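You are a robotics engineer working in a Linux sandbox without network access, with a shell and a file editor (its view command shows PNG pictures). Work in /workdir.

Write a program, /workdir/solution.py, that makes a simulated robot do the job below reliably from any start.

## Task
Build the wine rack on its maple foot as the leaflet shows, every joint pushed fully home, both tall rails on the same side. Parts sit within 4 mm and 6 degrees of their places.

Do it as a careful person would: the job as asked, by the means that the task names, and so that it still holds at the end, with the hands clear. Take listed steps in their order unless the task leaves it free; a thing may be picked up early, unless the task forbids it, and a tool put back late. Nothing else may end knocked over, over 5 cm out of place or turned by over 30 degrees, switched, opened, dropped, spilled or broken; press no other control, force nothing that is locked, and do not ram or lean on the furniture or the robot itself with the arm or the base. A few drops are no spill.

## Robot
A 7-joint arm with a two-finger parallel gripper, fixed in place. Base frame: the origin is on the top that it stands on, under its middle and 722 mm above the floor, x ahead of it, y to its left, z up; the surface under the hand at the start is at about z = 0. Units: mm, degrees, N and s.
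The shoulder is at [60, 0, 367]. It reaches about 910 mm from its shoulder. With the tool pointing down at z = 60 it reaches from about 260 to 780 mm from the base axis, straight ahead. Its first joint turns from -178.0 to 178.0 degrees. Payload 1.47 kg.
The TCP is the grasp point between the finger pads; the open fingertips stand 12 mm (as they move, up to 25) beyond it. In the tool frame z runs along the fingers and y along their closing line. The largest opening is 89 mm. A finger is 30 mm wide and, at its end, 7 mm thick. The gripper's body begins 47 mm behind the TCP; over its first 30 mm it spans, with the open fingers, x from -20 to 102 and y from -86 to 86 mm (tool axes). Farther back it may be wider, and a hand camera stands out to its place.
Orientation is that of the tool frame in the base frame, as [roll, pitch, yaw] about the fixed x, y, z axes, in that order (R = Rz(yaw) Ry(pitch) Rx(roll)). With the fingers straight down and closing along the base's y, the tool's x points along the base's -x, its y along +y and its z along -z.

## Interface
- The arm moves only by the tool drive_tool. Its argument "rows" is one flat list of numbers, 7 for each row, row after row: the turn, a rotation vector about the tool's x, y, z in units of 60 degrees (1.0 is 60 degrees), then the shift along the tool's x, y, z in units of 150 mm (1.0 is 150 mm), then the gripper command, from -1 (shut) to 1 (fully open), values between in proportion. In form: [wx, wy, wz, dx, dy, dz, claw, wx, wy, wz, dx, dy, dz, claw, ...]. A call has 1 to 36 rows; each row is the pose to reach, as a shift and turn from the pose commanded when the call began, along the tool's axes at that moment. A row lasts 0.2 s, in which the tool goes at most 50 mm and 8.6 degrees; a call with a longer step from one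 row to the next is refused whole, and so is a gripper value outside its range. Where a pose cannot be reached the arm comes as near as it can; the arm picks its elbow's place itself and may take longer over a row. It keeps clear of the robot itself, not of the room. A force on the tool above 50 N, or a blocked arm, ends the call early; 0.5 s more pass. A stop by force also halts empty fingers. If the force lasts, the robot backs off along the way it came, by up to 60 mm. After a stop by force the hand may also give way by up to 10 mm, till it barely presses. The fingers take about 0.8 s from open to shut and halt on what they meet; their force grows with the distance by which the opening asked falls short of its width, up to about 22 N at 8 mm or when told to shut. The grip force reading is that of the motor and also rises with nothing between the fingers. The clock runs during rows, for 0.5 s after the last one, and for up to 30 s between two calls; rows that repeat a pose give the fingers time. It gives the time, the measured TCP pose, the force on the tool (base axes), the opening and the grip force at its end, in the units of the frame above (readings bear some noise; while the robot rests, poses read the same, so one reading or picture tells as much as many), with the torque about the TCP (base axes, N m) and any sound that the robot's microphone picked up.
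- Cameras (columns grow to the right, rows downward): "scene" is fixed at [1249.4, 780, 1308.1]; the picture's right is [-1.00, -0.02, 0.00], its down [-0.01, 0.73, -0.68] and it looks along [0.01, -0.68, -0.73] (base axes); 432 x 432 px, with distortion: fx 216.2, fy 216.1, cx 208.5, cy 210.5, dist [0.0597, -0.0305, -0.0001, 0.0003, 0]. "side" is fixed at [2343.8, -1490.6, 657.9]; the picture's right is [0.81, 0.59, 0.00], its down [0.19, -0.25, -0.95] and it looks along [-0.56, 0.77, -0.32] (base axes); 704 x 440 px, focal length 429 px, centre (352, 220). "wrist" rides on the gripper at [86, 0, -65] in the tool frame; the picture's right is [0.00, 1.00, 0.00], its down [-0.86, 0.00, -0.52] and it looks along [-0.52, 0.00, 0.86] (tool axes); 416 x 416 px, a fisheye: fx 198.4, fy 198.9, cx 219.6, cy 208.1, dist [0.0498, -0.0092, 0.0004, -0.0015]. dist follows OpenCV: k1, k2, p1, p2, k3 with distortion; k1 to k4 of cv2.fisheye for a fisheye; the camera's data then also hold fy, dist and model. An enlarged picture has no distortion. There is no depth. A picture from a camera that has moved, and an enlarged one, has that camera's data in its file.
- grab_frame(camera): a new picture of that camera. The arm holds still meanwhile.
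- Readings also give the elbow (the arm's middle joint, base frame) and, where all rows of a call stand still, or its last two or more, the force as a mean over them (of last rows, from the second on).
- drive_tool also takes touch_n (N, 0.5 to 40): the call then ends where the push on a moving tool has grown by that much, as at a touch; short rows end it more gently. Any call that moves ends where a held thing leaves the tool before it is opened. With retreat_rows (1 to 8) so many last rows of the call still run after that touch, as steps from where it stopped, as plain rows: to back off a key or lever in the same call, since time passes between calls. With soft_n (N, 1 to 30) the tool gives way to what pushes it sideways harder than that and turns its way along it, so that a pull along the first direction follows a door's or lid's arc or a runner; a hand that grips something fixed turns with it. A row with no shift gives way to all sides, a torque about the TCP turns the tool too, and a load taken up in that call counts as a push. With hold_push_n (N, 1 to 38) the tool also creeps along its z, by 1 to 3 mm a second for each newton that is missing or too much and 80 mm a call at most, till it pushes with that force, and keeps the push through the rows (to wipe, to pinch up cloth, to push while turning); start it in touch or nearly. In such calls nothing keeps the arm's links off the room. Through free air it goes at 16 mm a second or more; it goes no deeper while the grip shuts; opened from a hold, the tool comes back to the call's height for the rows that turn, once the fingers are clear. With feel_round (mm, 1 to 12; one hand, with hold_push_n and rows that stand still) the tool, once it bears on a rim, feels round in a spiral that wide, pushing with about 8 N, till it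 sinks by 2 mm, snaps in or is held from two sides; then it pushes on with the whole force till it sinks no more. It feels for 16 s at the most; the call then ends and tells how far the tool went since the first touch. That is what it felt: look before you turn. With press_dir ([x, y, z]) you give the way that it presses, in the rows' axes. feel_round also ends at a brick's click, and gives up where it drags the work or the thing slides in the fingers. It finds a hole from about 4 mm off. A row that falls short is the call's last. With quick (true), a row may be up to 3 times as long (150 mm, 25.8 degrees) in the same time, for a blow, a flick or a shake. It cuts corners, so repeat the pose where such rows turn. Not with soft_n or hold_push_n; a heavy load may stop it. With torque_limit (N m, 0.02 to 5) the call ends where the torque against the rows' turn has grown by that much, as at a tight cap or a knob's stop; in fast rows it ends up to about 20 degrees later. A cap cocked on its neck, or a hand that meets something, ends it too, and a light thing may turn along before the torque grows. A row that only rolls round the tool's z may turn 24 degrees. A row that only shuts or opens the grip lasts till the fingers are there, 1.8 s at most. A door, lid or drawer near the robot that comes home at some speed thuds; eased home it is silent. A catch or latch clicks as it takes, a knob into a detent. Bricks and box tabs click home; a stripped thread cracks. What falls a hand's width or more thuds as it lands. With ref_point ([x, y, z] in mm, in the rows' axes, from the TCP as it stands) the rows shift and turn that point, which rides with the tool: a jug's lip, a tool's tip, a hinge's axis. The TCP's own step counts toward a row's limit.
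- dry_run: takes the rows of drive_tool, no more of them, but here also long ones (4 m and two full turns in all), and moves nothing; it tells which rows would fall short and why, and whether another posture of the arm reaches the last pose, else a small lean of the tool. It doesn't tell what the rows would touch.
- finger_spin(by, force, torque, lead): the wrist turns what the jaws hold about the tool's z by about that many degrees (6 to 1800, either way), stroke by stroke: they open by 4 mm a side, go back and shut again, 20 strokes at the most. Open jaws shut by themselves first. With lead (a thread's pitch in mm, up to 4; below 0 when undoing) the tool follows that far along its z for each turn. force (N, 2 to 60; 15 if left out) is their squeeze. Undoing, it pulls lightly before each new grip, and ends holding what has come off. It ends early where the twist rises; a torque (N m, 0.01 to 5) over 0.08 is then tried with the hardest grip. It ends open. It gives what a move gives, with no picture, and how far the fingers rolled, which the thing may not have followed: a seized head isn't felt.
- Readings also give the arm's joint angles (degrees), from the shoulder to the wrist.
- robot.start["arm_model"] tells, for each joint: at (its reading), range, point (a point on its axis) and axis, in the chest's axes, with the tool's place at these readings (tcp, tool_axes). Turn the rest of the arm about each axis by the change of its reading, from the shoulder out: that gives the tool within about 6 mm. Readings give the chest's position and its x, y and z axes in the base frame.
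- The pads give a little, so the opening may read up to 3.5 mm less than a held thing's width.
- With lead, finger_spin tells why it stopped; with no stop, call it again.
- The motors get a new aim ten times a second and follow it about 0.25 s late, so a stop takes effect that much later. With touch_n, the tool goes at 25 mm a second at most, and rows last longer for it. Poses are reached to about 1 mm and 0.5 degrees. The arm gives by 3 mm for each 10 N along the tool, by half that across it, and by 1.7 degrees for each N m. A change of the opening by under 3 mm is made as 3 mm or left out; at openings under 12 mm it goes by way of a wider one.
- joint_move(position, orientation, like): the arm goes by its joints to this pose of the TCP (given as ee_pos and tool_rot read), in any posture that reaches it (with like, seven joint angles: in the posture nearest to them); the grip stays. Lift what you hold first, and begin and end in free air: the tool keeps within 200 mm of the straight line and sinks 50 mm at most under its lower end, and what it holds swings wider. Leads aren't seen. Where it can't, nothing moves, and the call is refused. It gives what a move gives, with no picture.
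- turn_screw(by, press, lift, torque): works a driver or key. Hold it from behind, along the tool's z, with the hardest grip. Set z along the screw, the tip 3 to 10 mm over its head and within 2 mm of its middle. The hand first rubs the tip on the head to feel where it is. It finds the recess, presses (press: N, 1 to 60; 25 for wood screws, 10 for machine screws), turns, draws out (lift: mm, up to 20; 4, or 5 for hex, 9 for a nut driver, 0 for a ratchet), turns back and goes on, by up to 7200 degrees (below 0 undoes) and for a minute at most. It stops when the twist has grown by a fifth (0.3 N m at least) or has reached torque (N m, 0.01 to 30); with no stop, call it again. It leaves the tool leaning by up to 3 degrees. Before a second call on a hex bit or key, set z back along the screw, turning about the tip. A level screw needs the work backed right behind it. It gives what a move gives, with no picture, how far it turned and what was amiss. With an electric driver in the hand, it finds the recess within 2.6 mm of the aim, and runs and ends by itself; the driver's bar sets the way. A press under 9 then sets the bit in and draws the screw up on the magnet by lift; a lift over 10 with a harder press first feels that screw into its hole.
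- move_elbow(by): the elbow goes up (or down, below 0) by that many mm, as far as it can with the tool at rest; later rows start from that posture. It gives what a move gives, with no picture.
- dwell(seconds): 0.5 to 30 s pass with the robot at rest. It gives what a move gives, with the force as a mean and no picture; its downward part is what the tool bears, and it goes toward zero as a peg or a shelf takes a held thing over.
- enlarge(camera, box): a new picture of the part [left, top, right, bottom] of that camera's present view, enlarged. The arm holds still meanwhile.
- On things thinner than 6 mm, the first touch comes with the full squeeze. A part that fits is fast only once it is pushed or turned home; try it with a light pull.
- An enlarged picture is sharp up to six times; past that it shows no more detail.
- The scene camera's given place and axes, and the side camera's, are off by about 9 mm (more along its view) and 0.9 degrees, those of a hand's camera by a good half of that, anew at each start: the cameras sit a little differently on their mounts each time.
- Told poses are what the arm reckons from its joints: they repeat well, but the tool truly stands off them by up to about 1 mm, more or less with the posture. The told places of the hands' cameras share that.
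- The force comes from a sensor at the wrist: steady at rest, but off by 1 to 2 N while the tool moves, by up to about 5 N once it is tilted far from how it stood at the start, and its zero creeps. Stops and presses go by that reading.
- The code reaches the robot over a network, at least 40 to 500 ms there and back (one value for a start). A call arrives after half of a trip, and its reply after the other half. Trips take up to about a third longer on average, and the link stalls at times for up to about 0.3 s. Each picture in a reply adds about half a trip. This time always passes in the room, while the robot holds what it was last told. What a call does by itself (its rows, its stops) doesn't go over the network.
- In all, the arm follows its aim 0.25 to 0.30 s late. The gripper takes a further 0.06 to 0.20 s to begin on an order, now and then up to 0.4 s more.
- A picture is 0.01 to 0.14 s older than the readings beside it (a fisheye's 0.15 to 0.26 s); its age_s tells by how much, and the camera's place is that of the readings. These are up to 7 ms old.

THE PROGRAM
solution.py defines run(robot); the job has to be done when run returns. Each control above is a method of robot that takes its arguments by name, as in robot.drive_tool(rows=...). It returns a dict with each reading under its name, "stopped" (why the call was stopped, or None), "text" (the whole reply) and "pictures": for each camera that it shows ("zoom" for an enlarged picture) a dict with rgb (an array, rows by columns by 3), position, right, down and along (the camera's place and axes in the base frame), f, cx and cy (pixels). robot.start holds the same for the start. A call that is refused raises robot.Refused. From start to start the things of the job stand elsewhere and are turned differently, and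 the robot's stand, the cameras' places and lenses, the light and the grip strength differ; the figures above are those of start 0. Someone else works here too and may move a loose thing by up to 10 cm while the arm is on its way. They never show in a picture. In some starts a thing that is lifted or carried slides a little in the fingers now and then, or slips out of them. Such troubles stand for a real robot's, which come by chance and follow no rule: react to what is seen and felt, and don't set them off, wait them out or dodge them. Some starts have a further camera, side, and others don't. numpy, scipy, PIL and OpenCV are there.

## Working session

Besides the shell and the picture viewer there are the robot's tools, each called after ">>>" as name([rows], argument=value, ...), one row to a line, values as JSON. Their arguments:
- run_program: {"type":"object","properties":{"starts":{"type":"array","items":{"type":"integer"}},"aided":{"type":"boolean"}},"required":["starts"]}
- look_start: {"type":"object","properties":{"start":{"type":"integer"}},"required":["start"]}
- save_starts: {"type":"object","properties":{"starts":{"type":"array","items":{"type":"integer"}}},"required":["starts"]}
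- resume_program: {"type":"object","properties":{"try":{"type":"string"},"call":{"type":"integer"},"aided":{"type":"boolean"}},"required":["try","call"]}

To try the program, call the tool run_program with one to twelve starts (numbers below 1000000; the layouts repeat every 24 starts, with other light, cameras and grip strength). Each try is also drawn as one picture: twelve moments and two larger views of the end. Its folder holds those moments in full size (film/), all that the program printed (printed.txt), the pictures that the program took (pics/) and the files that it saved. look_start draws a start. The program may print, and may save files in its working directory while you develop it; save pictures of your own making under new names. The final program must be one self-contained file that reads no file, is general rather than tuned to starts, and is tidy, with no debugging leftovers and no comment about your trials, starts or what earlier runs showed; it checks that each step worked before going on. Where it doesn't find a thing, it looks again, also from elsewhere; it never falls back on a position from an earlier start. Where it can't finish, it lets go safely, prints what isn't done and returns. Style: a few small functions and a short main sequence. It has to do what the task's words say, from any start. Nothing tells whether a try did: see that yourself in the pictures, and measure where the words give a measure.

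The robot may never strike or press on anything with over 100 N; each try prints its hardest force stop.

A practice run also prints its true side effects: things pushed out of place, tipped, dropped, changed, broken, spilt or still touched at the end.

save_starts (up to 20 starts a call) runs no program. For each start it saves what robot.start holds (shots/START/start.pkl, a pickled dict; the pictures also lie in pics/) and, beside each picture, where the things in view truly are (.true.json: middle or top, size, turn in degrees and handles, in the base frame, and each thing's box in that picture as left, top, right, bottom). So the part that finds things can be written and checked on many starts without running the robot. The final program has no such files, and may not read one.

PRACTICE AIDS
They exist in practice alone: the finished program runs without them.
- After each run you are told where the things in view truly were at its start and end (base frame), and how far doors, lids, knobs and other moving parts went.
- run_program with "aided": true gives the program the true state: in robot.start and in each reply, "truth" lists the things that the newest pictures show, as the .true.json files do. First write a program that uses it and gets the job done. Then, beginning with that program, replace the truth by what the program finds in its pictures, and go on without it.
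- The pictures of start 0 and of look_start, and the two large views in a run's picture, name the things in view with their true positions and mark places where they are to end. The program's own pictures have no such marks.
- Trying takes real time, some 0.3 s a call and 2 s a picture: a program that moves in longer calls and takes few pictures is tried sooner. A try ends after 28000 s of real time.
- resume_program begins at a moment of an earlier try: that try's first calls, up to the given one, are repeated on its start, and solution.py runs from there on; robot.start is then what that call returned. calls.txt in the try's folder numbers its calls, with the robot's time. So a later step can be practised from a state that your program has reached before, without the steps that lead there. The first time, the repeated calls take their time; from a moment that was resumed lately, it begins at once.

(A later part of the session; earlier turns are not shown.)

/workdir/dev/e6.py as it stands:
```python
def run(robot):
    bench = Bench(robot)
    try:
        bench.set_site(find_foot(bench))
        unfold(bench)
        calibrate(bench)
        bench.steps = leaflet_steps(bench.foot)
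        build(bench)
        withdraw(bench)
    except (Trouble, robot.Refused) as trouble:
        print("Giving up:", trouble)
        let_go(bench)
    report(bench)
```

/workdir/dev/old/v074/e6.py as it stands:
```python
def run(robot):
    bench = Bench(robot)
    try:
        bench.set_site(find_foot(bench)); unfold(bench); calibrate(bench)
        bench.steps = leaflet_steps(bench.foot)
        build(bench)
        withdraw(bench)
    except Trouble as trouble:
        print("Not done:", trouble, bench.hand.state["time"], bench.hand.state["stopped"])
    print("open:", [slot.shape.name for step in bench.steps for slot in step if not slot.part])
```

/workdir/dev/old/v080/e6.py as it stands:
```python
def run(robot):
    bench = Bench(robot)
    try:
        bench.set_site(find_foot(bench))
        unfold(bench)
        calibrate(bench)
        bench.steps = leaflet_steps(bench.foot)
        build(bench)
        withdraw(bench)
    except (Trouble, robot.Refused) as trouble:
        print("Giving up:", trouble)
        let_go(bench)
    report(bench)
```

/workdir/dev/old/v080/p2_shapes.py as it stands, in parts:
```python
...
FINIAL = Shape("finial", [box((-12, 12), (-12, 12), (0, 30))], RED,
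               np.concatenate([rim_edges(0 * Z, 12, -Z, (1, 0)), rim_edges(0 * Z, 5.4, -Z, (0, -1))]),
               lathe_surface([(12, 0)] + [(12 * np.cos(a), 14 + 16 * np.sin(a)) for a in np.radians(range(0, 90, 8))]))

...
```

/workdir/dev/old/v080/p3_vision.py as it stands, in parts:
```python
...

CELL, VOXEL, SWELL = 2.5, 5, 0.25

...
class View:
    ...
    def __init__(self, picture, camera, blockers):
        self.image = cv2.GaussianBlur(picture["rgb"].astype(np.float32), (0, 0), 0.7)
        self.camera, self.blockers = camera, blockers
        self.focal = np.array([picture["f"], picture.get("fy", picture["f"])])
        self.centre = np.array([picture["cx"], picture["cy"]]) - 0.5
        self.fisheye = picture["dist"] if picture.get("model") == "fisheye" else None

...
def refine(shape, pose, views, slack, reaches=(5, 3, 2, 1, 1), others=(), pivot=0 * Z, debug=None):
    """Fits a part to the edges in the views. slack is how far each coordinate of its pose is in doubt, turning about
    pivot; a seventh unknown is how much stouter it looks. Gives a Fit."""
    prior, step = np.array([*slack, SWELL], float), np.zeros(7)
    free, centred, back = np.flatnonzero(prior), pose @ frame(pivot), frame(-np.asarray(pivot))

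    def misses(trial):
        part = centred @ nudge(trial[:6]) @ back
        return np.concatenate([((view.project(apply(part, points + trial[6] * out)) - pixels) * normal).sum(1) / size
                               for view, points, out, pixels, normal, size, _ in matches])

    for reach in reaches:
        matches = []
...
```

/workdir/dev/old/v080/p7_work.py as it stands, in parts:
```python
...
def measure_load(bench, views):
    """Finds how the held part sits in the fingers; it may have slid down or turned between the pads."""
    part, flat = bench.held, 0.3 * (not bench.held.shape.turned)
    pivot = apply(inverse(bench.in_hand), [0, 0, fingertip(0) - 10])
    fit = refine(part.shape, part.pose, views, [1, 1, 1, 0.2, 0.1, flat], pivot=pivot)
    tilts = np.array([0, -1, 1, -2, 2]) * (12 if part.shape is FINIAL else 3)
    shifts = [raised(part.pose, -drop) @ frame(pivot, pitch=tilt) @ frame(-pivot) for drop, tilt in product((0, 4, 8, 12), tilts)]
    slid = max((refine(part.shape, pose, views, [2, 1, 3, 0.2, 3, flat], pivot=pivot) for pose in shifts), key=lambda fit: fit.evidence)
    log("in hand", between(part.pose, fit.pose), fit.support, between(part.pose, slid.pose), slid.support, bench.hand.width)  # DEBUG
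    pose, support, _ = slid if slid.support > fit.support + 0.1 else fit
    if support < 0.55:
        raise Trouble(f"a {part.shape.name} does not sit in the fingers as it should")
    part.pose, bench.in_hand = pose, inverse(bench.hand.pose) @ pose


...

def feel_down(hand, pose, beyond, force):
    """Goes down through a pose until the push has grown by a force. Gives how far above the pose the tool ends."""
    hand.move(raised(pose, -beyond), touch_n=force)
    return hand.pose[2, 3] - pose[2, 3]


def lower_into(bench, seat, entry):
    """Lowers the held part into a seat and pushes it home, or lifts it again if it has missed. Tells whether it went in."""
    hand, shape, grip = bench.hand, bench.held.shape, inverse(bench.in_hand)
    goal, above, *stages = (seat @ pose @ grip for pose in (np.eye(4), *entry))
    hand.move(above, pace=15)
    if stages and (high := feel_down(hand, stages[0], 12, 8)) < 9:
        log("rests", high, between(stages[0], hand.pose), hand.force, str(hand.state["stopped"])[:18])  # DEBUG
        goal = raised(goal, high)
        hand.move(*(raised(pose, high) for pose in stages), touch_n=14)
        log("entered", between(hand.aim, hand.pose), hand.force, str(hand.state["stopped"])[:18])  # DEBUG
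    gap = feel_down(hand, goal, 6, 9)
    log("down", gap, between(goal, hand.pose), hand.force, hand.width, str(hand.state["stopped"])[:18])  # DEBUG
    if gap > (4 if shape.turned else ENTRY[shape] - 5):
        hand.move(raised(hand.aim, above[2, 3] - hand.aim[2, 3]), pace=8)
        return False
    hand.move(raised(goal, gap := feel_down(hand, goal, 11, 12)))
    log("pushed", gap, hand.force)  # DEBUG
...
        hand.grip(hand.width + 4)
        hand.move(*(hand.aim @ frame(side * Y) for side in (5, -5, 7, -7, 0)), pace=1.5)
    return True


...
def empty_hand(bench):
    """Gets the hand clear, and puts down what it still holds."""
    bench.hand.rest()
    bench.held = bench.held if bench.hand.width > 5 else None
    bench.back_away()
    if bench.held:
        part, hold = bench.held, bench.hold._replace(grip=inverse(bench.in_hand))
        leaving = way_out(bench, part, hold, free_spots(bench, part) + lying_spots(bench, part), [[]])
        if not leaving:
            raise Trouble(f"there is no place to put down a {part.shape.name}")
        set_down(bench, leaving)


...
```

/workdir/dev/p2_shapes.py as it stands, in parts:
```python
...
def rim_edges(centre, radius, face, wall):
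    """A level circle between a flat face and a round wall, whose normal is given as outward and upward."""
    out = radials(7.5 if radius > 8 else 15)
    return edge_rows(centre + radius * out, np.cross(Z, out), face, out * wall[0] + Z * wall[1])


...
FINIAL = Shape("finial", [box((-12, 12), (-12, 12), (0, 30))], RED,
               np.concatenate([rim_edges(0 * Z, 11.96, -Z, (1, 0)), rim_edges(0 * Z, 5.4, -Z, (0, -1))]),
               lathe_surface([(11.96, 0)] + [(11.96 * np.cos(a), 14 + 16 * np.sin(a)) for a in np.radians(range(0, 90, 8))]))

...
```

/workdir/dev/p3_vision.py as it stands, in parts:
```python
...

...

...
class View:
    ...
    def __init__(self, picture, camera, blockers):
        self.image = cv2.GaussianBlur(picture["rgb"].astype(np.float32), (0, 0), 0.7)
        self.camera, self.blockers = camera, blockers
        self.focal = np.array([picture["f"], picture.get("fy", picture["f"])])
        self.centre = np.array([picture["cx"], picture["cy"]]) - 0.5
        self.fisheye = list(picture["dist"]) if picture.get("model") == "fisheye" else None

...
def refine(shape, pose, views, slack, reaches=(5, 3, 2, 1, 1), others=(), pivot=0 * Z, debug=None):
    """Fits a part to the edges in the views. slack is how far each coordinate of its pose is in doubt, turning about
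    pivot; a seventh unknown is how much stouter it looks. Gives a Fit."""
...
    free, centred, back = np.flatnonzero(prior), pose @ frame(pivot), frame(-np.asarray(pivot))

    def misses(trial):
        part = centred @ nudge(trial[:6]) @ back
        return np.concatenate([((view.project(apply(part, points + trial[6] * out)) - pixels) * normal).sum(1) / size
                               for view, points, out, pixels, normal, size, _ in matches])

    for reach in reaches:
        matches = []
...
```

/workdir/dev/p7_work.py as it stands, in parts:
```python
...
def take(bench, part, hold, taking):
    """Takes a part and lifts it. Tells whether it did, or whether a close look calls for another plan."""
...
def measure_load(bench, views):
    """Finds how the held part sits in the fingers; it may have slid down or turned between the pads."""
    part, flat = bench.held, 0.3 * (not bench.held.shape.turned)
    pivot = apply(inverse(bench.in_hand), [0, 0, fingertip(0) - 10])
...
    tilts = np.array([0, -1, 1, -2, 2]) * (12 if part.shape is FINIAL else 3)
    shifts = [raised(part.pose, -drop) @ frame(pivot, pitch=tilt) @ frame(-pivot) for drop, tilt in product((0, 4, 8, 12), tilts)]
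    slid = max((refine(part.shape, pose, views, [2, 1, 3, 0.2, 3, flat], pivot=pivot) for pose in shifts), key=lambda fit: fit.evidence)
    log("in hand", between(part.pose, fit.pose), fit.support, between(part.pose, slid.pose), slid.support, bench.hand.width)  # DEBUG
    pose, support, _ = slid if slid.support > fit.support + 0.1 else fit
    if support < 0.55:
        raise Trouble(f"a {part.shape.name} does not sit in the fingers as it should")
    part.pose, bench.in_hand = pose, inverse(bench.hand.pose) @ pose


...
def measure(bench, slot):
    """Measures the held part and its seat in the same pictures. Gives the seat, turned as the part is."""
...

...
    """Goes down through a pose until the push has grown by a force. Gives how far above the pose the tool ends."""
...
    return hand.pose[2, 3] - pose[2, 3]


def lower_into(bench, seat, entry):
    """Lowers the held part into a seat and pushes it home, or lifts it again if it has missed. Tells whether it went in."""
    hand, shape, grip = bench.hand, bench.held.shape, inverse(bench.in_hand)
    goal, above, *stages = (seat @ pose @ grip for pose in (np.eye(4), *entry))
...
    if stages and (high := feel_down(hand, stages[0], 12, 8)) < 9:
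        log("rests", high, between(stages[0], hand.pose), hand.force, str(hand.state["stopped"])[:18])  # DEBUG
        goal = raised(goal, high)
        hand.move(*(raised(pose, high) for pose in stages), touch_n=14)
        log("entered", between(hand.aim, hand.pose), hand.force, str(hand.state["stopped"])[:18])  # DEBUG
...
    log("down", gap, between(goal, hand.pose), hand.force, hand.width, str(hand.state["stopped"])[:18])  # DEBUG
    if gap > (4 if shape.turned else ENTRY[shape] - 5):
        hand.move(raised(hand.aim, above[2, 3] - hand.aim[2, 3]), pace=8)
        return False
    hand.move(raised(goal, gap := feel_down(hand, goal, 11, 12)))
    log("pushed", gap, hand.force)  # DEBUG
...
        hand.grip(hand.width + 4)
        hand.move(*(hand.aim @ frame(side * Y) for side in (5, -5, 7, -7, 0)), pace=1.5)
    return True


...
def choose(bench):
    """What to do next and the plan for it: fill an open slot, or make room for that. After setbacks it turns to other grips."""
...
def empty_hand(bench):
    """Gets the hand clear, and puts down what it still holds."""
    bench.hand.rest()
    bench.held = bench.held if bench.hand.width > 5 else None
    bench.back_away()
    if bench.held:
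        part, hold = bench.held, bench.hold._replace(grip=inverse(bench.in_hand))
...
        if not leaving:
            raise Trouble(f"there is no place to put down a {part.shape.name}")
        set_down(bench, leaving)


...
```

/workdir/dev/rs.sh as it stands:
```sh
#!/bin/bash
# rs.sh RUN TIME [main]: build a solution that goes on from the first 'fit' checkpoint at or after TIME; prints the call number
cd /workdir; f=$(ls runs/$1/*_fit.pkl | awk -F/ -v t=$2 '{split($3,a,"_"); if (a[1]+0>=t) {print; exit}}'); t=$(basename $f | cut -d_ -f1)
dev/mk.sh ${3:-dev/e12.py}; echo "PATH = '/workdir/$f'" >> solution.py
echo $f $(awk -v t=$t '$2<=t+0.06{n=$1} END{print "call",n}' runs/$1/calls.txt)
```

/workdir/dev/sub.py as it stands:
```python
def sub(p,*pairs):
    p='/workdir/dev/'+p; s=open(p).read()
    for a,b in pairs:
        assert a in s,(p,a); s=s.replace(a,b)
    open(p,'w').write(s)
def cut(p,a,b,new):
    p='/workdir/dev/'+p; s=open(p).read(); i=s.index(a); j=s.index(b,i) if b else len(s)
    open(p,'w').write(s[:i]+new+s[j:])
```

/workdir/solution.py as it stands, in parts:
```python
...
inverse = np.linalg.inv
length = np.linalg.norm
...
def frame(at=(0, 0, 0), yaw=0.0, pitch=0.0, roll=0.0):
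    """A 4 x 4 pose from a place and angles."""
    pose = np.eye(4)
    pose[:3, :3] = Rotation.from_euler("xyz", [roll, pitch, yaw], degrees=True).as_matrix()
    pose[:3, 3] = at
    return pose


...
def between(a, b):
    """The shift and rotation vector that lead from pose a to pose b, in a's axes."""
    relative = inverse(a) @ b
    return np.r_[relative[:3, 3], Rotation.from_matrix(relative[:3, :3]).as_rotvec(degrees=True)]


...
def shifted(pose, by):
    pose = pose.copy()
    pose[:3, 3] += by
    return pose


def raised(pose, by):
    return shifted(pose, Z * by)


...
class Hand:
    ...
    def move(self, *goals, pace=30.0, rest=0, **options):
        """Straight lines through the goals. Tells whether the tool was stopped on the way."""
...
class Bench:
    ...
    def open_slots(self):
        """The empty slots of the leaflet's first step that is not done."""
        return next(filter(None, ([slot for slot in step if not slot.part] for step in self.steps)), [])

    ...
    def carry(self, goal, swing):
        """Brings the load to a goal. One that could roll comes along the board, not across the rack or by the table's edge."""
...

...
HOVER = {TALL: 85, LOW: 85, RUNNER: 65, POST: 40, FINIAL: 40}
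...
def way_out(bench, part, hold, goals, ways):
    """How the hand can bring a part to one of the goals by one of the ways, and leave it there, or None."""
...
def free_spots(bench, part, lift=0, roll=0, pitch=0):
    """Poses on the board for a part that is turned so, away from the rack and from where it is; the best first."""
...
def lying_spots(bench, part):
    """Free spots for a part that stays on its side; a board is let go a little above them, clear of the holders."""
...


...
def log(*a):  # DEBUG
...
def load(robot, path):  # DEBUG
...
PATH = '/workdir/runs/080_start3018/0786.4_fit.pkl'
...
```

View /tmp/a.png

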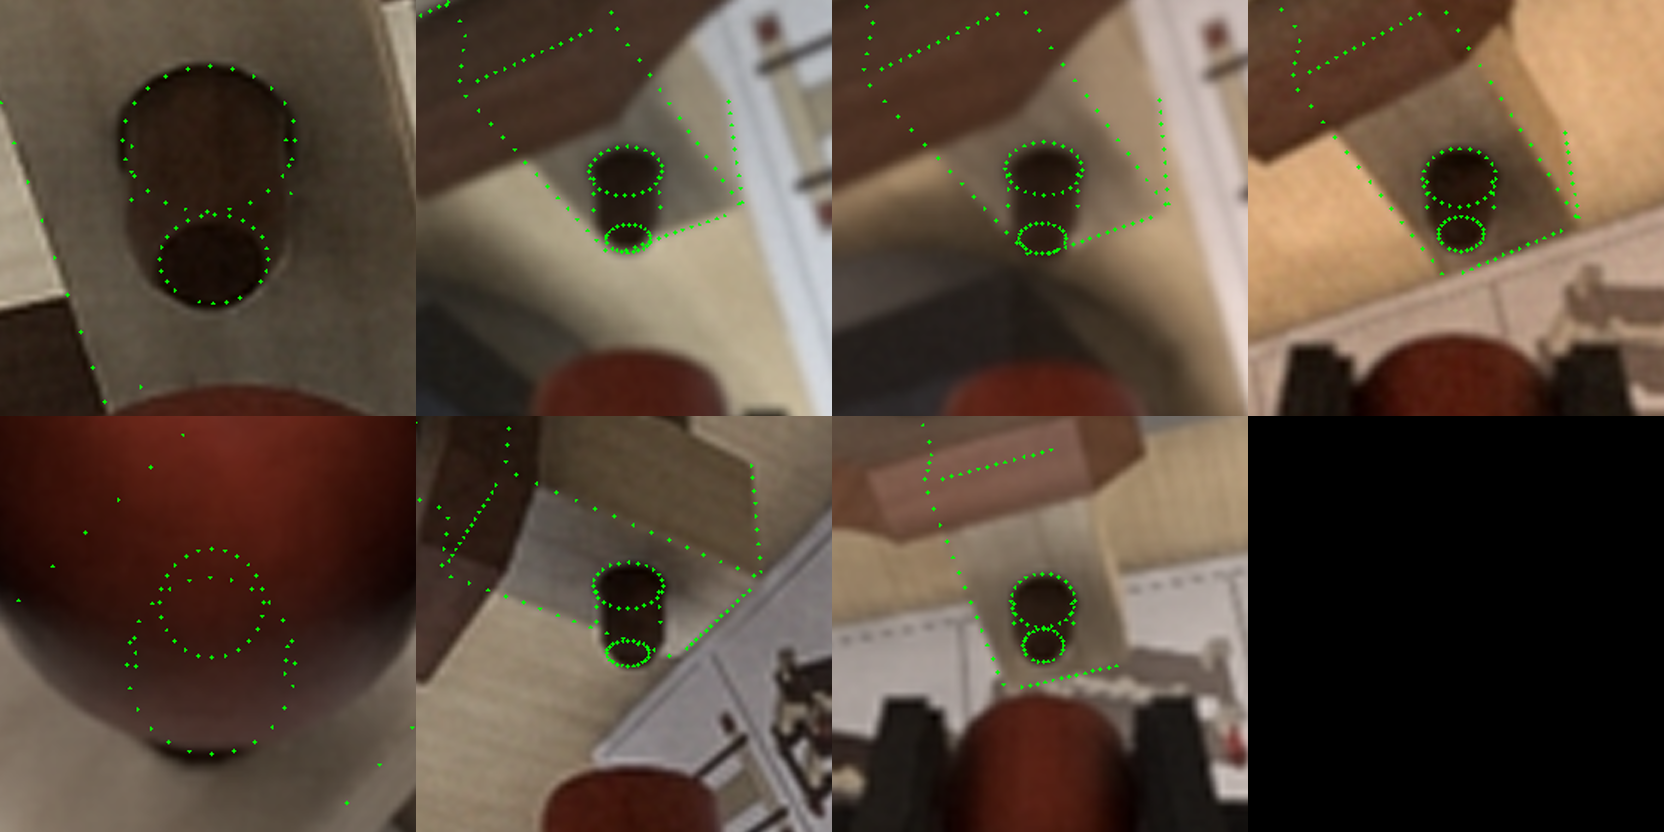

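```bash
cd /workdir/dev; grep -n "SWELL" p*.py; python - <<'EOF'
from sub import *
sub('p3_vision.py', ('CELL, VOXEL, SWELL = 2.5, 5, 0.25','CELL, VOXEL = 2.5, 5'),
('''    prior, step = np.array([*slack, SWELL], float), np.zeros(7)
''','''    swell = 0.04 if shape is FINIAL and not views[0].fisheye else 0.25  # close up, a finial's size tells its distance
    prior, step = np.array([*slack, swell], float), np.zeros(7)
'''),
('''picture["dist"] if picture.get("model") == "fisheye" else None''','''list(picture["dist"]) if picture.get("model") == "fisheye" else None'''))
sub('p2_shapes.py', ('rim_edges(0 * Z, 12, -Z, (1, 0))','rim_edges(0 * Z, 11.96, -Z, (1, 0))'),
('[(12, 0)] + [(12 * np.cos(a), 14','[(11.96, 0)] + [(11.96 * np.cos(a), 14'))
sub('p7_work.py', ('''views, [1, 1, 1, 0.2, 0.1, flat], pivot=pivot)''','''views, [1.5, 1, 1.5, 0.2, 0.1, flat], pivot=pivot)'''),
('''def feel_down(hand, pose, beyond, force):''','''def feel_down(hand, pose, beyond, force, pace=30):'''),
('''    hand.move(raised(pose, -beyond), touch_n=force)''','''    hand.move(raised(pose, -beyond), pace=pace, touch_n=force)'''),
('''    hand.move(above, pace=15)
    if stages and''','''    hand.move(above, pace=15, rest=1)
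    log("above", (hand.pose @ bench.in_hand - above @ bench.in_hand)[:3, 3])  # DEBUG
    if shape.turned:  # makes up for how far the arm stands off its aim
        off = ((above - hand.pose) @ bench.in_hand)[:3, 3] * [1, 1, 0]
        goal = shifted(goal, off)
        hand.move(shifted(above, off), rest=1)
        log("above2", (hand.pose @ bench.in_hand - above @ bench.in_hand)[:3, 3])  # DEBUG
    if stages and'''),
('''    gap = feel_down(hand, goal, 6, 9)
''','''    gap = feel_down(hand, goal, 3, 6, pace=1.5) if shape.turned else feel_down(hand, goal, 6, 9)
'''),
('''        leaving = way_out(bench, part, hold, free_spots(bench, part) + lying_spots(bench, part), [[]])
''','''        spots = free_spots(bench, part) + lying_spots(bench, part)
        leaving = way_out(bench, part, hold, [raised(spot, drop) for drop in (0, 5, 10, 20) for spot in spots], [[]])
'''))
EOF
cat > e17.py <<'EOF'
def run(robot):
    bench, more = load(robot, PATH); bench.setbacks, bench.parked = 0, []; hand = bench.hand
    action, (part, hold, taking, leaving) = choose(bench)
    take(bench, part, hold, taking)
    goal = leaving.tool @ bench.in_hand
    slot = min(bench.open_slots(), key=lambda slot: length(slot.seat[:3, 3] - goal[:3, 3]))
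    hover = raised(leaving.tool, HOVER[slot.shape]); bench.carry(hover, leaving.swing)
    for shift in CASES:
        seat = measure(bench, slot); log("case", shift, round(between(hold.grip, inverse(bench.in_hand))[4], 1))
        if lower_into(bench, seat @ frame([*shift, 0]), leaving.entry): hand.move(raised(hand.aim, 22), pace=4)
        hand.move(hover, pace=15)
    for l in open("log.txt"):
        w = l.replace("[", " ").replace("]", " ").split()
        if w[0] in ("above", "above2"): print(w[0][-1], w[1], w[2], end="; ")
        if w[0] in ("down", "pushed"): print(*w[:4 if w[0] == "down" else 2], end="; ")
        if w[0] == "case": print("\n" + l.strip(), end=": ")
EOF
./rs.sh 080_start3018 786 dev/e17.py; echo "CASES = [(0,0),(0,0),(1,0),(-1,0),(0,1),(0,-1),(2,0),(-2,0),(0,2),(0,-2),(3,0),(-3,0),(0,3),(0,-3),(4,0),(-4,0),(0,0)]" >> ../solution.py
```

```text
p3_vision.py:3:CELL, VOXEL, SWELL = 2.5, 5, 0.25
p3_vision.py:105:    prior, step = np.array([*slack, SWELL], float), np.zeros(7)
runs/080_start3018/0786.4_fit.pkl call 429
```

>>> resume_program(try="080_start3018", call=429)

```text
start 3018: the program ran to its end; ended at 1041 s after 166 calls; force stops 0; side effects: wr finial2 is still touched; picture: runs/081_start3018/film.png
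truly, at the start (base frame, mm): tall notched rail middle [375.0, -585.0, 45.0], turned 180.0 degrees; low scalloped rail middle [375.0, -641.0, 35.0], turned 180.0 degrees; notched maple runner middle [375.0, -200.0, 25.0], turned 90.0 degrees; tall notched rail middle [375.0, -697.0, 45.0], turned 180.0 degrees; low scalloped rail middle [375.0, -753.0, 35.0], turned 180.0 degrees; notched maple runner middle [375.0, -143.0, 25.0], turned 90.0 degrees; turned walnut post middle [480.0, -22.0, 89.0], turned 90.0 degrees; red finial middle [520.0, -179.0, 27.0], turned 78.0 degrees; turned walnut post middle [410.0, -22.0, 89.0], turned 90.0 degrees; red finial middle [534.0, -306.0, 27.0], turned -160.0 degrees; turned walnut post middle [340.0, -22.0, 89.0], turned 90.0 degrees; red finial middle [529.0, -52.0, 27.0], turned -168.0 degrees; turned walnut post middle [270.0, -22.0, 89.0], turned 90.0 degrees; red finial middle [188.0, -101.0, 12.0], turned -118.0 degrees; wine rack parts board middle [375.0, -390.0, 15.0], turned 90.0 degrees; maple rack foot middle [345.0, -390.0, 25.0], turned 90.0 degrees
truly, at the end (base frame, mm): tall notched rail middle [403.0, -387.0, 45.0], turned 91.0 degrees; low scalloped rail middle [284.0, -388.0, 35.0], turned 91.0 degrees; notched maple runner middle [346.0, -518.0, 146.0], turned 91.0 degrees; tall notched rail middle [404.0, -387.0, 166.0], turned -89.0 degrees; low scalloped rail middle [284.0, -389.0, 156.0], turned -89.0 degrees; notched maple runner middle [342.0, -258.0, 146.0], turned 91.0 degrees; turned walnut post middle [439.0, -517.0, 97.0], turned 33.0 degrees; red finial middle [435.0, -256.0, 174.0], turned 80.0 degrees; turned walnut post middle [435.0, -257.0, 97.0], turned 61.0 degrees; red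 finial middle [439.0, -517.0, 174.0], turned -142.0 degrees; turned walnut post middle [253.0, -519.0, 97.0], turned 12.0 degrees; red finial middle [254.0, -519.0, 216.0], turned -176.0 degrees; turned walnut post middle [249.0, -259.0, 97.0], turned 45.0 degrees; red finial middle [188.0, -101.0, 12.0], turned -118.0 degrees; wine rack leaflet middle [68.0, -456.0, 133.0], turned 86.0 degrees; maple rack foot middle [344.0, -387.0, 25.0], turned 91.0 degrees

case (0, 0) 0.0: e -0.17 0.46; 2 -0.27 -0.54; down 11.32 0.2 -0.09; 
case (0, 0) 0.1: e -0.55 0.44; 2 0.45 -0.46; down 11.27 0.26 0.47; 
case (1, 0) 0.1: e -0.36 0.58; 2 -0.26 -0.42; down 11.02 -0.49 -0.3; 
case (-1, 0) 0.1: e 0.27 0.57; 2 -0.44 -0.68; down -1.98 -0.38 0.28; pushed -2.18; 
case (0, 1) 0.1: e 0.44 0.38; 2 -0.86 -0.92; down -1.73 0.06 -0.03; pushed -2.03; 
case (0, -1) 0.1: e -0.2 0.35; 2 -0.25 0.46; down -1.64 -0.38 0.16; pushed -1.74; 
case (2, 0) 0.1: e 0.19 0.05; 2 0.19 -0.05; down 11.07 0.31 0.83; 
case (-2, 0) 0.1: e -0.51 1.15; 2 -0.01 -0.05; down -2.25 -0.26 -0.7; pushed -2.25; 
case (0, 2) 0.1: e -0.02 0.88; 2 -0.02 0.08; down 11.18 0.29 0.17; 
case (0, -2) 0.1: e -0.55 0.94; 2 -0.45 -0.06; down 11.01 -0.76 -0.46; 
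case (3, 0) 0.2: e -0.14 0.11; 2 -0.14 0.21; down 10.86 0.31 0.34; 
case (-3, 0) 0.2: e 0.34 0.88; 2 -0.42 -0.38; down -2.03 0.33 -0.21; pushed -2.23; 
case (0, 3) 0.2: e 0.62 0.89; 2 -0.49 -0.45; down 11.11 0.7 0.17; 
case (0, -3) 0.2: e -0.56 0.59; 2 0.54 -0.21; down 11.53 0.35 -0.04; 
case (4, 0) 0.2: e -0.25 0.13; 2 0.85 0.43; down 11.38 0.68 0.05; 
case (-4, 0) 0.2: e -0.78 0.72; 2 0.52 -0.28; down -1.6 -0.05 -0.31; pushed -1.8; 
case (0, 0) 0.2: e -0.42 0.94; 2 -0.42 -0.06; down 11.43 -0.25 -0.69;
```

```bash
cd /workdir; ls; ls dev; wc -l dev/p*.py dev/e6.py; cat dev/p7_work.py
```

```text
dev
pics
runs
shots
solution.py
start0
a.py
base.py
cam.py
chaos.py
ck.py
dbg.py
e1.py
e10.py
e11.py
e12.py
e13.py
e14.py
e15.py
e16.py
e17.py
e2.py
e3.py
e4.py
e5.py
e6.py
e7.py
e8.py
e9.py
fake.py
final.py
leaflets.json
lg.sh
lib.py
mk.sh
mont.py
mount2.npy
old
p0_geometry.py
p1_robot.py
p2_shapes.py
p3_vision.py
p4_bench.py
p5_survey.py
p6_handling.py
p7_work.py
p9_debug.py
rs.sh
s1.py
s2.py
s3.py
s4.py
s5.py
s6.py
sm.sh
st.py
sub.py
t1.py
t10.py
t11.py
t12.py
t13.py
t14.py
t15.py
t16.py
t17.py
t18.py
t19.py
t2.py
t20.py
t21.py
t22.py
t23.py
t24.py
t25.py
t26.py
t27.py
t28.py
t29.py
t3.py
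t30.py
t31.py
t32.py
t33.py
t34.py
t35.py
t36.py
t37.py
t38.py
t39.py
t4.py
t40.py
t41.py
t42.py
t43.py
t44.py
t45.py
t46.py
t47.py
t48.py
t49.py
t5.py
t50.py
t6.py
t7.py
t8.py
t9.py
t_ik.py
  141 dev/p0_geometry.py
  181 dev/p1_robot.py
  136 dev/p2_shapes.py
  211 dev/p3_vision.py
  254 dev/p4_bench.py
  169 dev/p5_survey.py
  295 dev/p6_handling.py
  315 dev/p7_work.py
   24 dev/p9_debug.py
   13 dev/e6.py
 1739 total
# ---------------------------------------------------------------- taking a part and fitting it

SEARCH, PATIENCE = ((0, 0), (0, 0), (-2, 0), (2, 0), (0, 2), (0, -2)), 11


def features(part):
    """Groups of points that enlarged pictures of a part should take in."""
    points = part.shape.skin
    if part.shape.turned or (part.shape is RUNNER and part.fitted):
        return [apply(part.pose, points)]
    along = points[:, int(part.shape is FOOT)]
    return [apply(part.pose, points[side * along > 0.55 * along.max()]) for side in (-1, 1)]


def look_at(bench, *parts):
    bench.hand.rest()
    return [bench.eye.close(points) for part in parts for points in features(part)]


def inspect(bench, part):
    """Measures a loose part from where the hand is. Tells whether it is near to how it was thought to be."""
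    shape, before, views, others = part.shape, part.pose, look_at(bench, part), bench.others(part)
    save(bench, "inspect", views=views, part=part)  # DEBUG
    pose, support, _ = best_fit(shape, [before], views, others)
    if shape is FINIAL and (support < 0.8 or not part.upright):
        pose, support, _ = best_fit(shape, [before, *guesses(bench, shape, part.middle)], views, others)
    log("inspect", shape.name, between(before, pose), support)  # DEBUG
    if support < 0.62:
        raise Trouble(f"a {shape.name} is not where it was")
    part.pose = pose @ frame(yaw=-between(before, pose)[5] * shape.turned)
    return length(pose[:3, 3] - before[:3, 3]) < 6 and pose[:3, 2] @ before[:3, 2] > 0.985


def check_grip(bench):
    if bench.hand.width < 5:
        raise Trouble(f"a {bench.held.shape.name} is not in the fingers")


def pull_up(hand, idle):
    """Lifts what the fingers hold; where it sticks, with a steady pull and giving way sideways. Tells whether it came."""
    start = hand.aim[2, 3]
    hand.move(raised(hand.aim, LIFT), touch_n=10, rest=2)
    for _ in range(70):
        pull, risen = hand.force - idle, hand.pose[2, 3] - start
        log("lifted", hand.width, pull, risen, hand.aim[2, 3] - start, hand.state["time"])  # DEBUG
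        if risen > LIFT - 4 and length(pull) < 6:
            return True
        if risen > LIFT + 25:
            break
        step = np.minimum((pull + 15 * Z) * [0.15, 0.15, 0.45], [4, 4, hand.pose[2, 3] + 10 - hand.aim[2, 3]])
        hand.move(shifted(hand.aim, step), pace=4, rest=2)
    return False


def take(bench, part, hold, taking):
    """Takes a part and lifts it. Tells whether it did, or whether a close look calls for another plan."""
    hand, on_part = bench.hand, inverse(part.pose) @ taking.tool
    hand.grip(taking.opening)
    bench.travel(backed(taking.tool, taking.back), swings=[taking.swing])
    if not inspect(bench, part):
        return False
    tool = part.pose @ on_part
    hand.move(backed(tool, taking.back - 5))
    if hand.move(tool, touch_n=6) and length(between(tool, hand.pose)[:3]) > 3:
        log("met", between(tool, hand.pose), hand.force, hand.width, hand.state["moment"])  # DEBUG
        hand.move(backed(tool, taking.back))
        raise Trouble(f"the fingers met something on their way to a {part.shape.name}")
    idle = hand.force
    hand.grip(0)
    log("gripped", hand.width, hand.state["finger_force"], hand.force - idle)  # DEBUG
    if not pull_up(hand, idle):
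        hand.move(tool, touch_n=6)
        hand.grip(taking.opening)
        hand.move(backed(hand.aim, taking.back))
        raise Trouble(f"a {part.shape.name} is caught where it stands")
    bench.held, bench.in_hand, bench.hold = part, inverse(hold.grip), hold
    free, high = lift_off(tool, taking.back)
    hand.move(free, pace=12)
    if not (part.shape.turned and bench.pass_by(shifted(high, bench.inward(high[:3, 3])))):
        hand.move(high, pace=12)
    check_grip(bench)
    return True


def measure_load(bench, views):
    """Finds how the held part sits in the fingers; it may have slid down or turned between the pads."""
    part, flat = bench.held, 0.3 * (not bench.held.shape.turned)
    pivot = apply(inverse(bench.in_hand), [0, 0, fingertip(0) - 10])
    fit = refine(part.shape, part.pose, views, [1.5, 1, 1.5, 0.2, 0.1, flat], pivot=pivot)
    tilts = np.array([0, -1, 1, -2, 2]) * (12 if part.shape is FINIAL else 3)
    shifts = [raised(part.pose, -drop) @ frame(pivot, pitch=tilt) @ frame(-pivot) for drop, tilt in product((0, 4, 8, 12), tilts)]
    slid = max((refine(part.shape, pose, views, [2, 1, 3, 0.2, 3, flat], pivot=pivot) for pose in shifts), key=lambda fit: fit.evidence)
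    log("in hand", between(part.pose, fit.pose), fit.support, between(part.pose, slid.pose), slid.support, bench.hand.width)  # DEBUG
    pose, support, _ = slid if slid.support > fit.support + 0.1 else fit
    if support < 0.55:
        raise Trouble(f"a {part.shape.name} does not sit in the fingers as it should")
    part.pose, bench.in_hand = pose, inverse(bench.hand.pose) @ pose


def measure_supports(bench, supports, views):
    """Finds what the held part is to sit on; the rest of the rack goes with that."""
    seen = {}
    for below in supports:
        others = bench.others(below) + bench.held.boxes
        pose, support, _ = refine(below.shape, below.pose, views, [1.5, 1.5, 0.7, 0.1, 0.1, 0.5], others=others)
        log("support", below.shape.name, between(below.pose, pose), support)  # DEBUG
        if support > 0.6:
            seen[below] = pose
    if not seen:
        raise Trouble("the rack is not where it was")
    drift = np.mean([pose[:3, 3] - below.pose[:3, 3] for below, pose in seen.items()], 0) * [1, 1, 0]
    for part in bench.rack:
        part.pose = seen.get(part, shifted(part.pose, drift))


def measure(bench, slot):
    """Measures the held part and its seat in the same pictures. Gives the seat, turned as the part is."""
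    check_grip(bench)
    part, supports = bench.held, list({anchor.part: None for anchor, _ in slot.anchors})
    part.pose = bench.hand.pose @ bench.in_hand
    views = look_at(bench, part, *supports)
    save(bench, "measure", views=views, part=part, supports=supports)  # DEBUG
    measure_load(bench, views)
    measure_supports(bench, supports, views)
    turn = wrap(heading(part.pose[:3, 0]) - heading(slot.seat[:3, 0]))
    return slot.seat @ frame(yaw=turn if part.shape.turned else 180 * round(turn / 180))


def feel_down(hand, pose, beyond, force, pace=30):
    """Goes down through a pose until the push has grown by a force. Gives how far above the pose the tool ends."""
    hand.move(raised(pose, -beyond), pace=pace, touch_n=force)
    return hand.pose[2, 3] - pose[2, 3]


def lower_into(bench, seat, entry):
    """Lowers the held part into a seat and pushes it home, or lifts it again if it has missed. Tells whether it went in."""
    hand, shape, grip = bench.hand, bench.held.shape, inverse(bench.in_hand)
    goal, above, *stages = (seat @ pose @ grip for pose in (np.eye(4), *entry))
    hand.move(above, pace=15, rest=1)
    log("above", (hand.pose @ bench.in_hand - above @ bench.in_hand)[:3, 3])  # DEBUG
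    if shape.turned:  # makes up for how far the arm stands off its aim
        off = ((above - hand.pose) @ bench.in_hand)[:3, 3] * [1, 1, 0]
        goal = shifted(goal, off)
        hand.move(shifted(above, off), rest=1)
        log("above2", (hand.pose @ bench.in_hand - above @ bench.in_hand)[:3, 3])  # DEBUG
    if stages and (high := feel_down(hand, stages[0], 12, 8)) < 9:
        log("rests", high, between(stages[0], hand.pose), hand.force, str(hand.state["stopped"])[:18])  # DEBUG
        goal = raised(goal, high)
        hand.move(*(raised(pose, high) for pose in stages), touch_n=14)
        log("entered", between(hand.aim, hand.pose), hand.force, str(hand.state["stopped"])[:18])  # DEBUG
    gap = feel_down(hand, goal, 3, 6, pace=1.5) if shape.turned else feel_down(hand, goal, 6, 9)
    log("down", gap, between(goal, hand.pose), hand.force, hand.width, str(hand.state["stopped"])[:18])  # DEBUG
    if gap > (4 if shape.turned else ENTRY[shape] - 5):
        hand.move(raised(hand.aim, above[2, 3] - hand.aim[2, 3]), pace=8)
        return False
    hand.move(raised(goal, gap := feel_down(hand, goal, 11, 12)))
    log("pushed", gap, hand.force)  # DEBUG
    if gap > 2.5 and not shape.turned:  # drawn out now, it could take the rack along; rocked between loose fingers, it drops in
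        hand.grip(hand.width + 4)
        hand.move(*(hand.aim @ frame(side * Y) for side in (5, -5, 7, -7, 0)), pace=1.5)
    return True


def insert(bench, slot, leaving):
    hover = raised(leaving.tool, HOVER[slot.shape])
    bench.carry(hover, leaving.swing)
    for shift in SEARCH:
        seat = measure(bench, slot)
        if (seat @ inverse(bench.in_hand))[:3, 2] @ leaving.tool[:3, 2] < 0.99:
            raise Trouble(f"a {slot.shape.name} has turned in the fingers")
        if lower_into(bench, seat @ frame([*shift, 0]), leaving.entry):
            return
        bench.hand.move(hover, pace=15)
    raise Trouble(f"a {slot.shape.name} does not go in")


def release(bench, leaving):
    hand, part = bench.hand, bench.held
    part.pose, bench.held = hand.pose @ bench.in_hand, None
    hand.grip(leaving.opening)
    hand.move(backed(hand.aim, leaving.back), pace=20)


def verify(bench, slot, part):
    """Looks whether a part sits in its slot. One that stands proud stays loose, to be fitted again."""
    if part.shape in (TALL, LOW):
        bench.travel(*bench.viewpoints(part.middle))
    seat, views = slot.seat, look_at(bench, part)
    save(bench, "verify", views=views, part=part)  # DEBUG
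    slack = [1, 1, 2, 0.5, 1, 0.5 * (not part.shape.turned)]
    fits = [refine(part.shape, pose, views, slack, others=bench.others(part)) for pose in proud_poses(slot)]
    pose, support, _ = max(fits, key=lambda fit: fit.support + 0.1 * (fit is fits[0]))
    log("verify", between(seat, pose), support, np.array([fit[1] for fit in fits]))  # DEBUG
    if support < 0.6:
        raise Trouble(f"a {part.shape.name} is not in its place")
    offset = np.abs(apply(pose, part.shape.skin) - apply(seat, part.shape.skin)).max()
    if offset < 3 and (support > 0.84 or part.shape is not FINIAL):
        part.pose, part.fitted, slot.part = seat, True, part
        bench.setbacks, bench.parked = 0, []
    else:
        part.pose, bench.setbacks = pose, bench.setbacks + 1


def set_down(bench, leaving):
    """Puts the held part down at a free spot, by touch."""
    hand, part = bench.hand, bench.held
    bench.carry(raised(leaving.tool, HOVER[part.shape]), leaving.swing)
    check_grip(bench)
    hand.move(raised(leaving.tool, 30), pace=15)
    hand.move(raised(leaving.tool, -3), touch_n=4)
    log("set down", between(leaving.tool, hand.pose), hand.force)  # DEBUG
    release(bench, leaving)
    bench.parked.append(part.middle)


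def assemble(bench, part, hold, taking, leaving):
    if take(bench, part, hold, taking):
        goal = leaving.tool @ bench.in_hand
        slot = min(bench.open_slots(), key=lambda slot: length(slot.seat[:3, 3] - goal[:3, 3]))
        insert(bench, slot, leaving)
        release(bench, leaving)
        verify(bench, slot, part)


def park(bench, part, hold, taking, leaving):
    if take(bench, part, hold, taking):
        set_down(bench, leaving)
        inspect(bench, part)


def drag(bench, part, start, end, swing):
    hand = bench.hand
    hand.grip(0)
    bench.travel(backed(start, BACKS[0]), swings=[swing])
    if hand.move(start, raised(start, -8), touch_n=4):
        hand.move(shifted(hand.aim, (end - start)[:3, 3]), pace=3, hold_push_n=5)
        log("dragged", between(end, hand.pose), hand.force, hand.state["stopped"])  # DEBUG
        hand.aim = hand.pose
    hand.move(backed(hand.aim, BACKS[0]), pace=8)
    bench.parked.append(part.middle)
    survey(bench)


def choose(bench):
    """What to do next and the plan for it: fill an open slot, or make room for that. After setbacks it turns to other grips."""
    shape = min((slot.shape for slot in bench.open_slots()), key=lambda shape: any(part.upright for part in bench.loose(shape)))
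    slots = [slot for slot in bench.open_slots() if slot.shape is shape]
    options = ((park, plans_ahead), (assemble, plans_to_fit), (park, plans_to_clear), (drag, plans_to_drag))
    for (action, planner), bench.swings in product(options, (SWINGS[:1], SWINGS)):
        if found := list(islice(planner(bench, slots), bench.setbacks // 2 + 1)):
            return action, found[-1]
    raise Trouble(f"no {shape.name} is to be had")


def advance(bench):
    save(bench, "fit")  # DEBUG
    action, plan = choose(bench)
    if action is drag: log("----- drag", plan[0].shape.name, between(bench.site, plan[1]), between(bench.site, plan[2])[:3], plan[3], bench.hand.state["time"])  # DEBUG
    else: part, hold, taking, leaving = plan; log("=====" if action is assemble else "-----", part.shape.name, apply(inverse(bench.site), part.middle).round(), part.upright, between(frame(roll=180), inverse(part.pose) @ taking.tool), *taking[1:4], *leaving[1:4], bench.hand.state["time"])  # DEBUG
    action(bench, *plan)


def empty_hand(bench):
    """Gets the hand clear, and puts down what it still holds."""
    bench.hand.rest()
    bench.held = bench.held if bench.hand.width > 5 else None
    bench.back_away()
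    if bench.held:
        part, hold = bench.held, bench.hold._replace(grip=inverse(bench.in_hand))
        spots = free_spots(bench, part) + lying_spots(bench, part)
        leaving = way_out(bench, part, hold, [raised(spot, drop) for drop in (0, 5, 10, 20) for spot in spots], [[]])
        if not leaving:
            raise Trouble(f"there is no place to put down a {part.shape.name}")
        set_down(bench, leaving)


def build(bench):
    """Fills the slots step by step. After any trouble it frees the hand and looks at everything anew."""
    in_doubt = True
    for _ in range(80):
        if not bench.open_slots() or bench.setbacks > PATIENCE or len(bench.parked) > 8:
            break
        try:
            if in_doubt:
                empty_hand(bench)
                survey(bench)
            in_doubt = False
            advance(bench)
        except Trouble as trouble:
            print("Trying again:", trouble)
            log("TROUBLE", bench.hand.state["time"], apply(inverse(bench.site), bench.hand.pose[:3, 3]).round(), trouble)  # DEBUG
            in_doubt, bench.setbacks = True, bench.setbacks + 1


def withdraw(bench):
    """Frees the hand and takes it well clear of the rack."""
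    empty_hand(bench)
    bench.travel(*bench.viewpoints(apply(bench.site, 60 * Z)))


def let_go(bench):
    """Lowers what the hand holds until it rests on something, opens the fingers and draws them back."""
    hand = bench.hand
    if bench.held:
        hand.move(raised(hand.aim, -hand.aim[2, 3]), touch_n=4)
        hand.grip(hand.width + 12)
        hand.move(backed(hand.aim, BACKS[0]), touch_n=8)


def report(bench):
    fitted = [part.shape for part in bench.rack]
    left = [f"{count - fitted.count(shape)} x {shape.name}" for shape, count in KIT.items() if fitted.count(shape) < count]
    print("Not fitted: " + ", ".join(left) if left else "The rack is built.")
```

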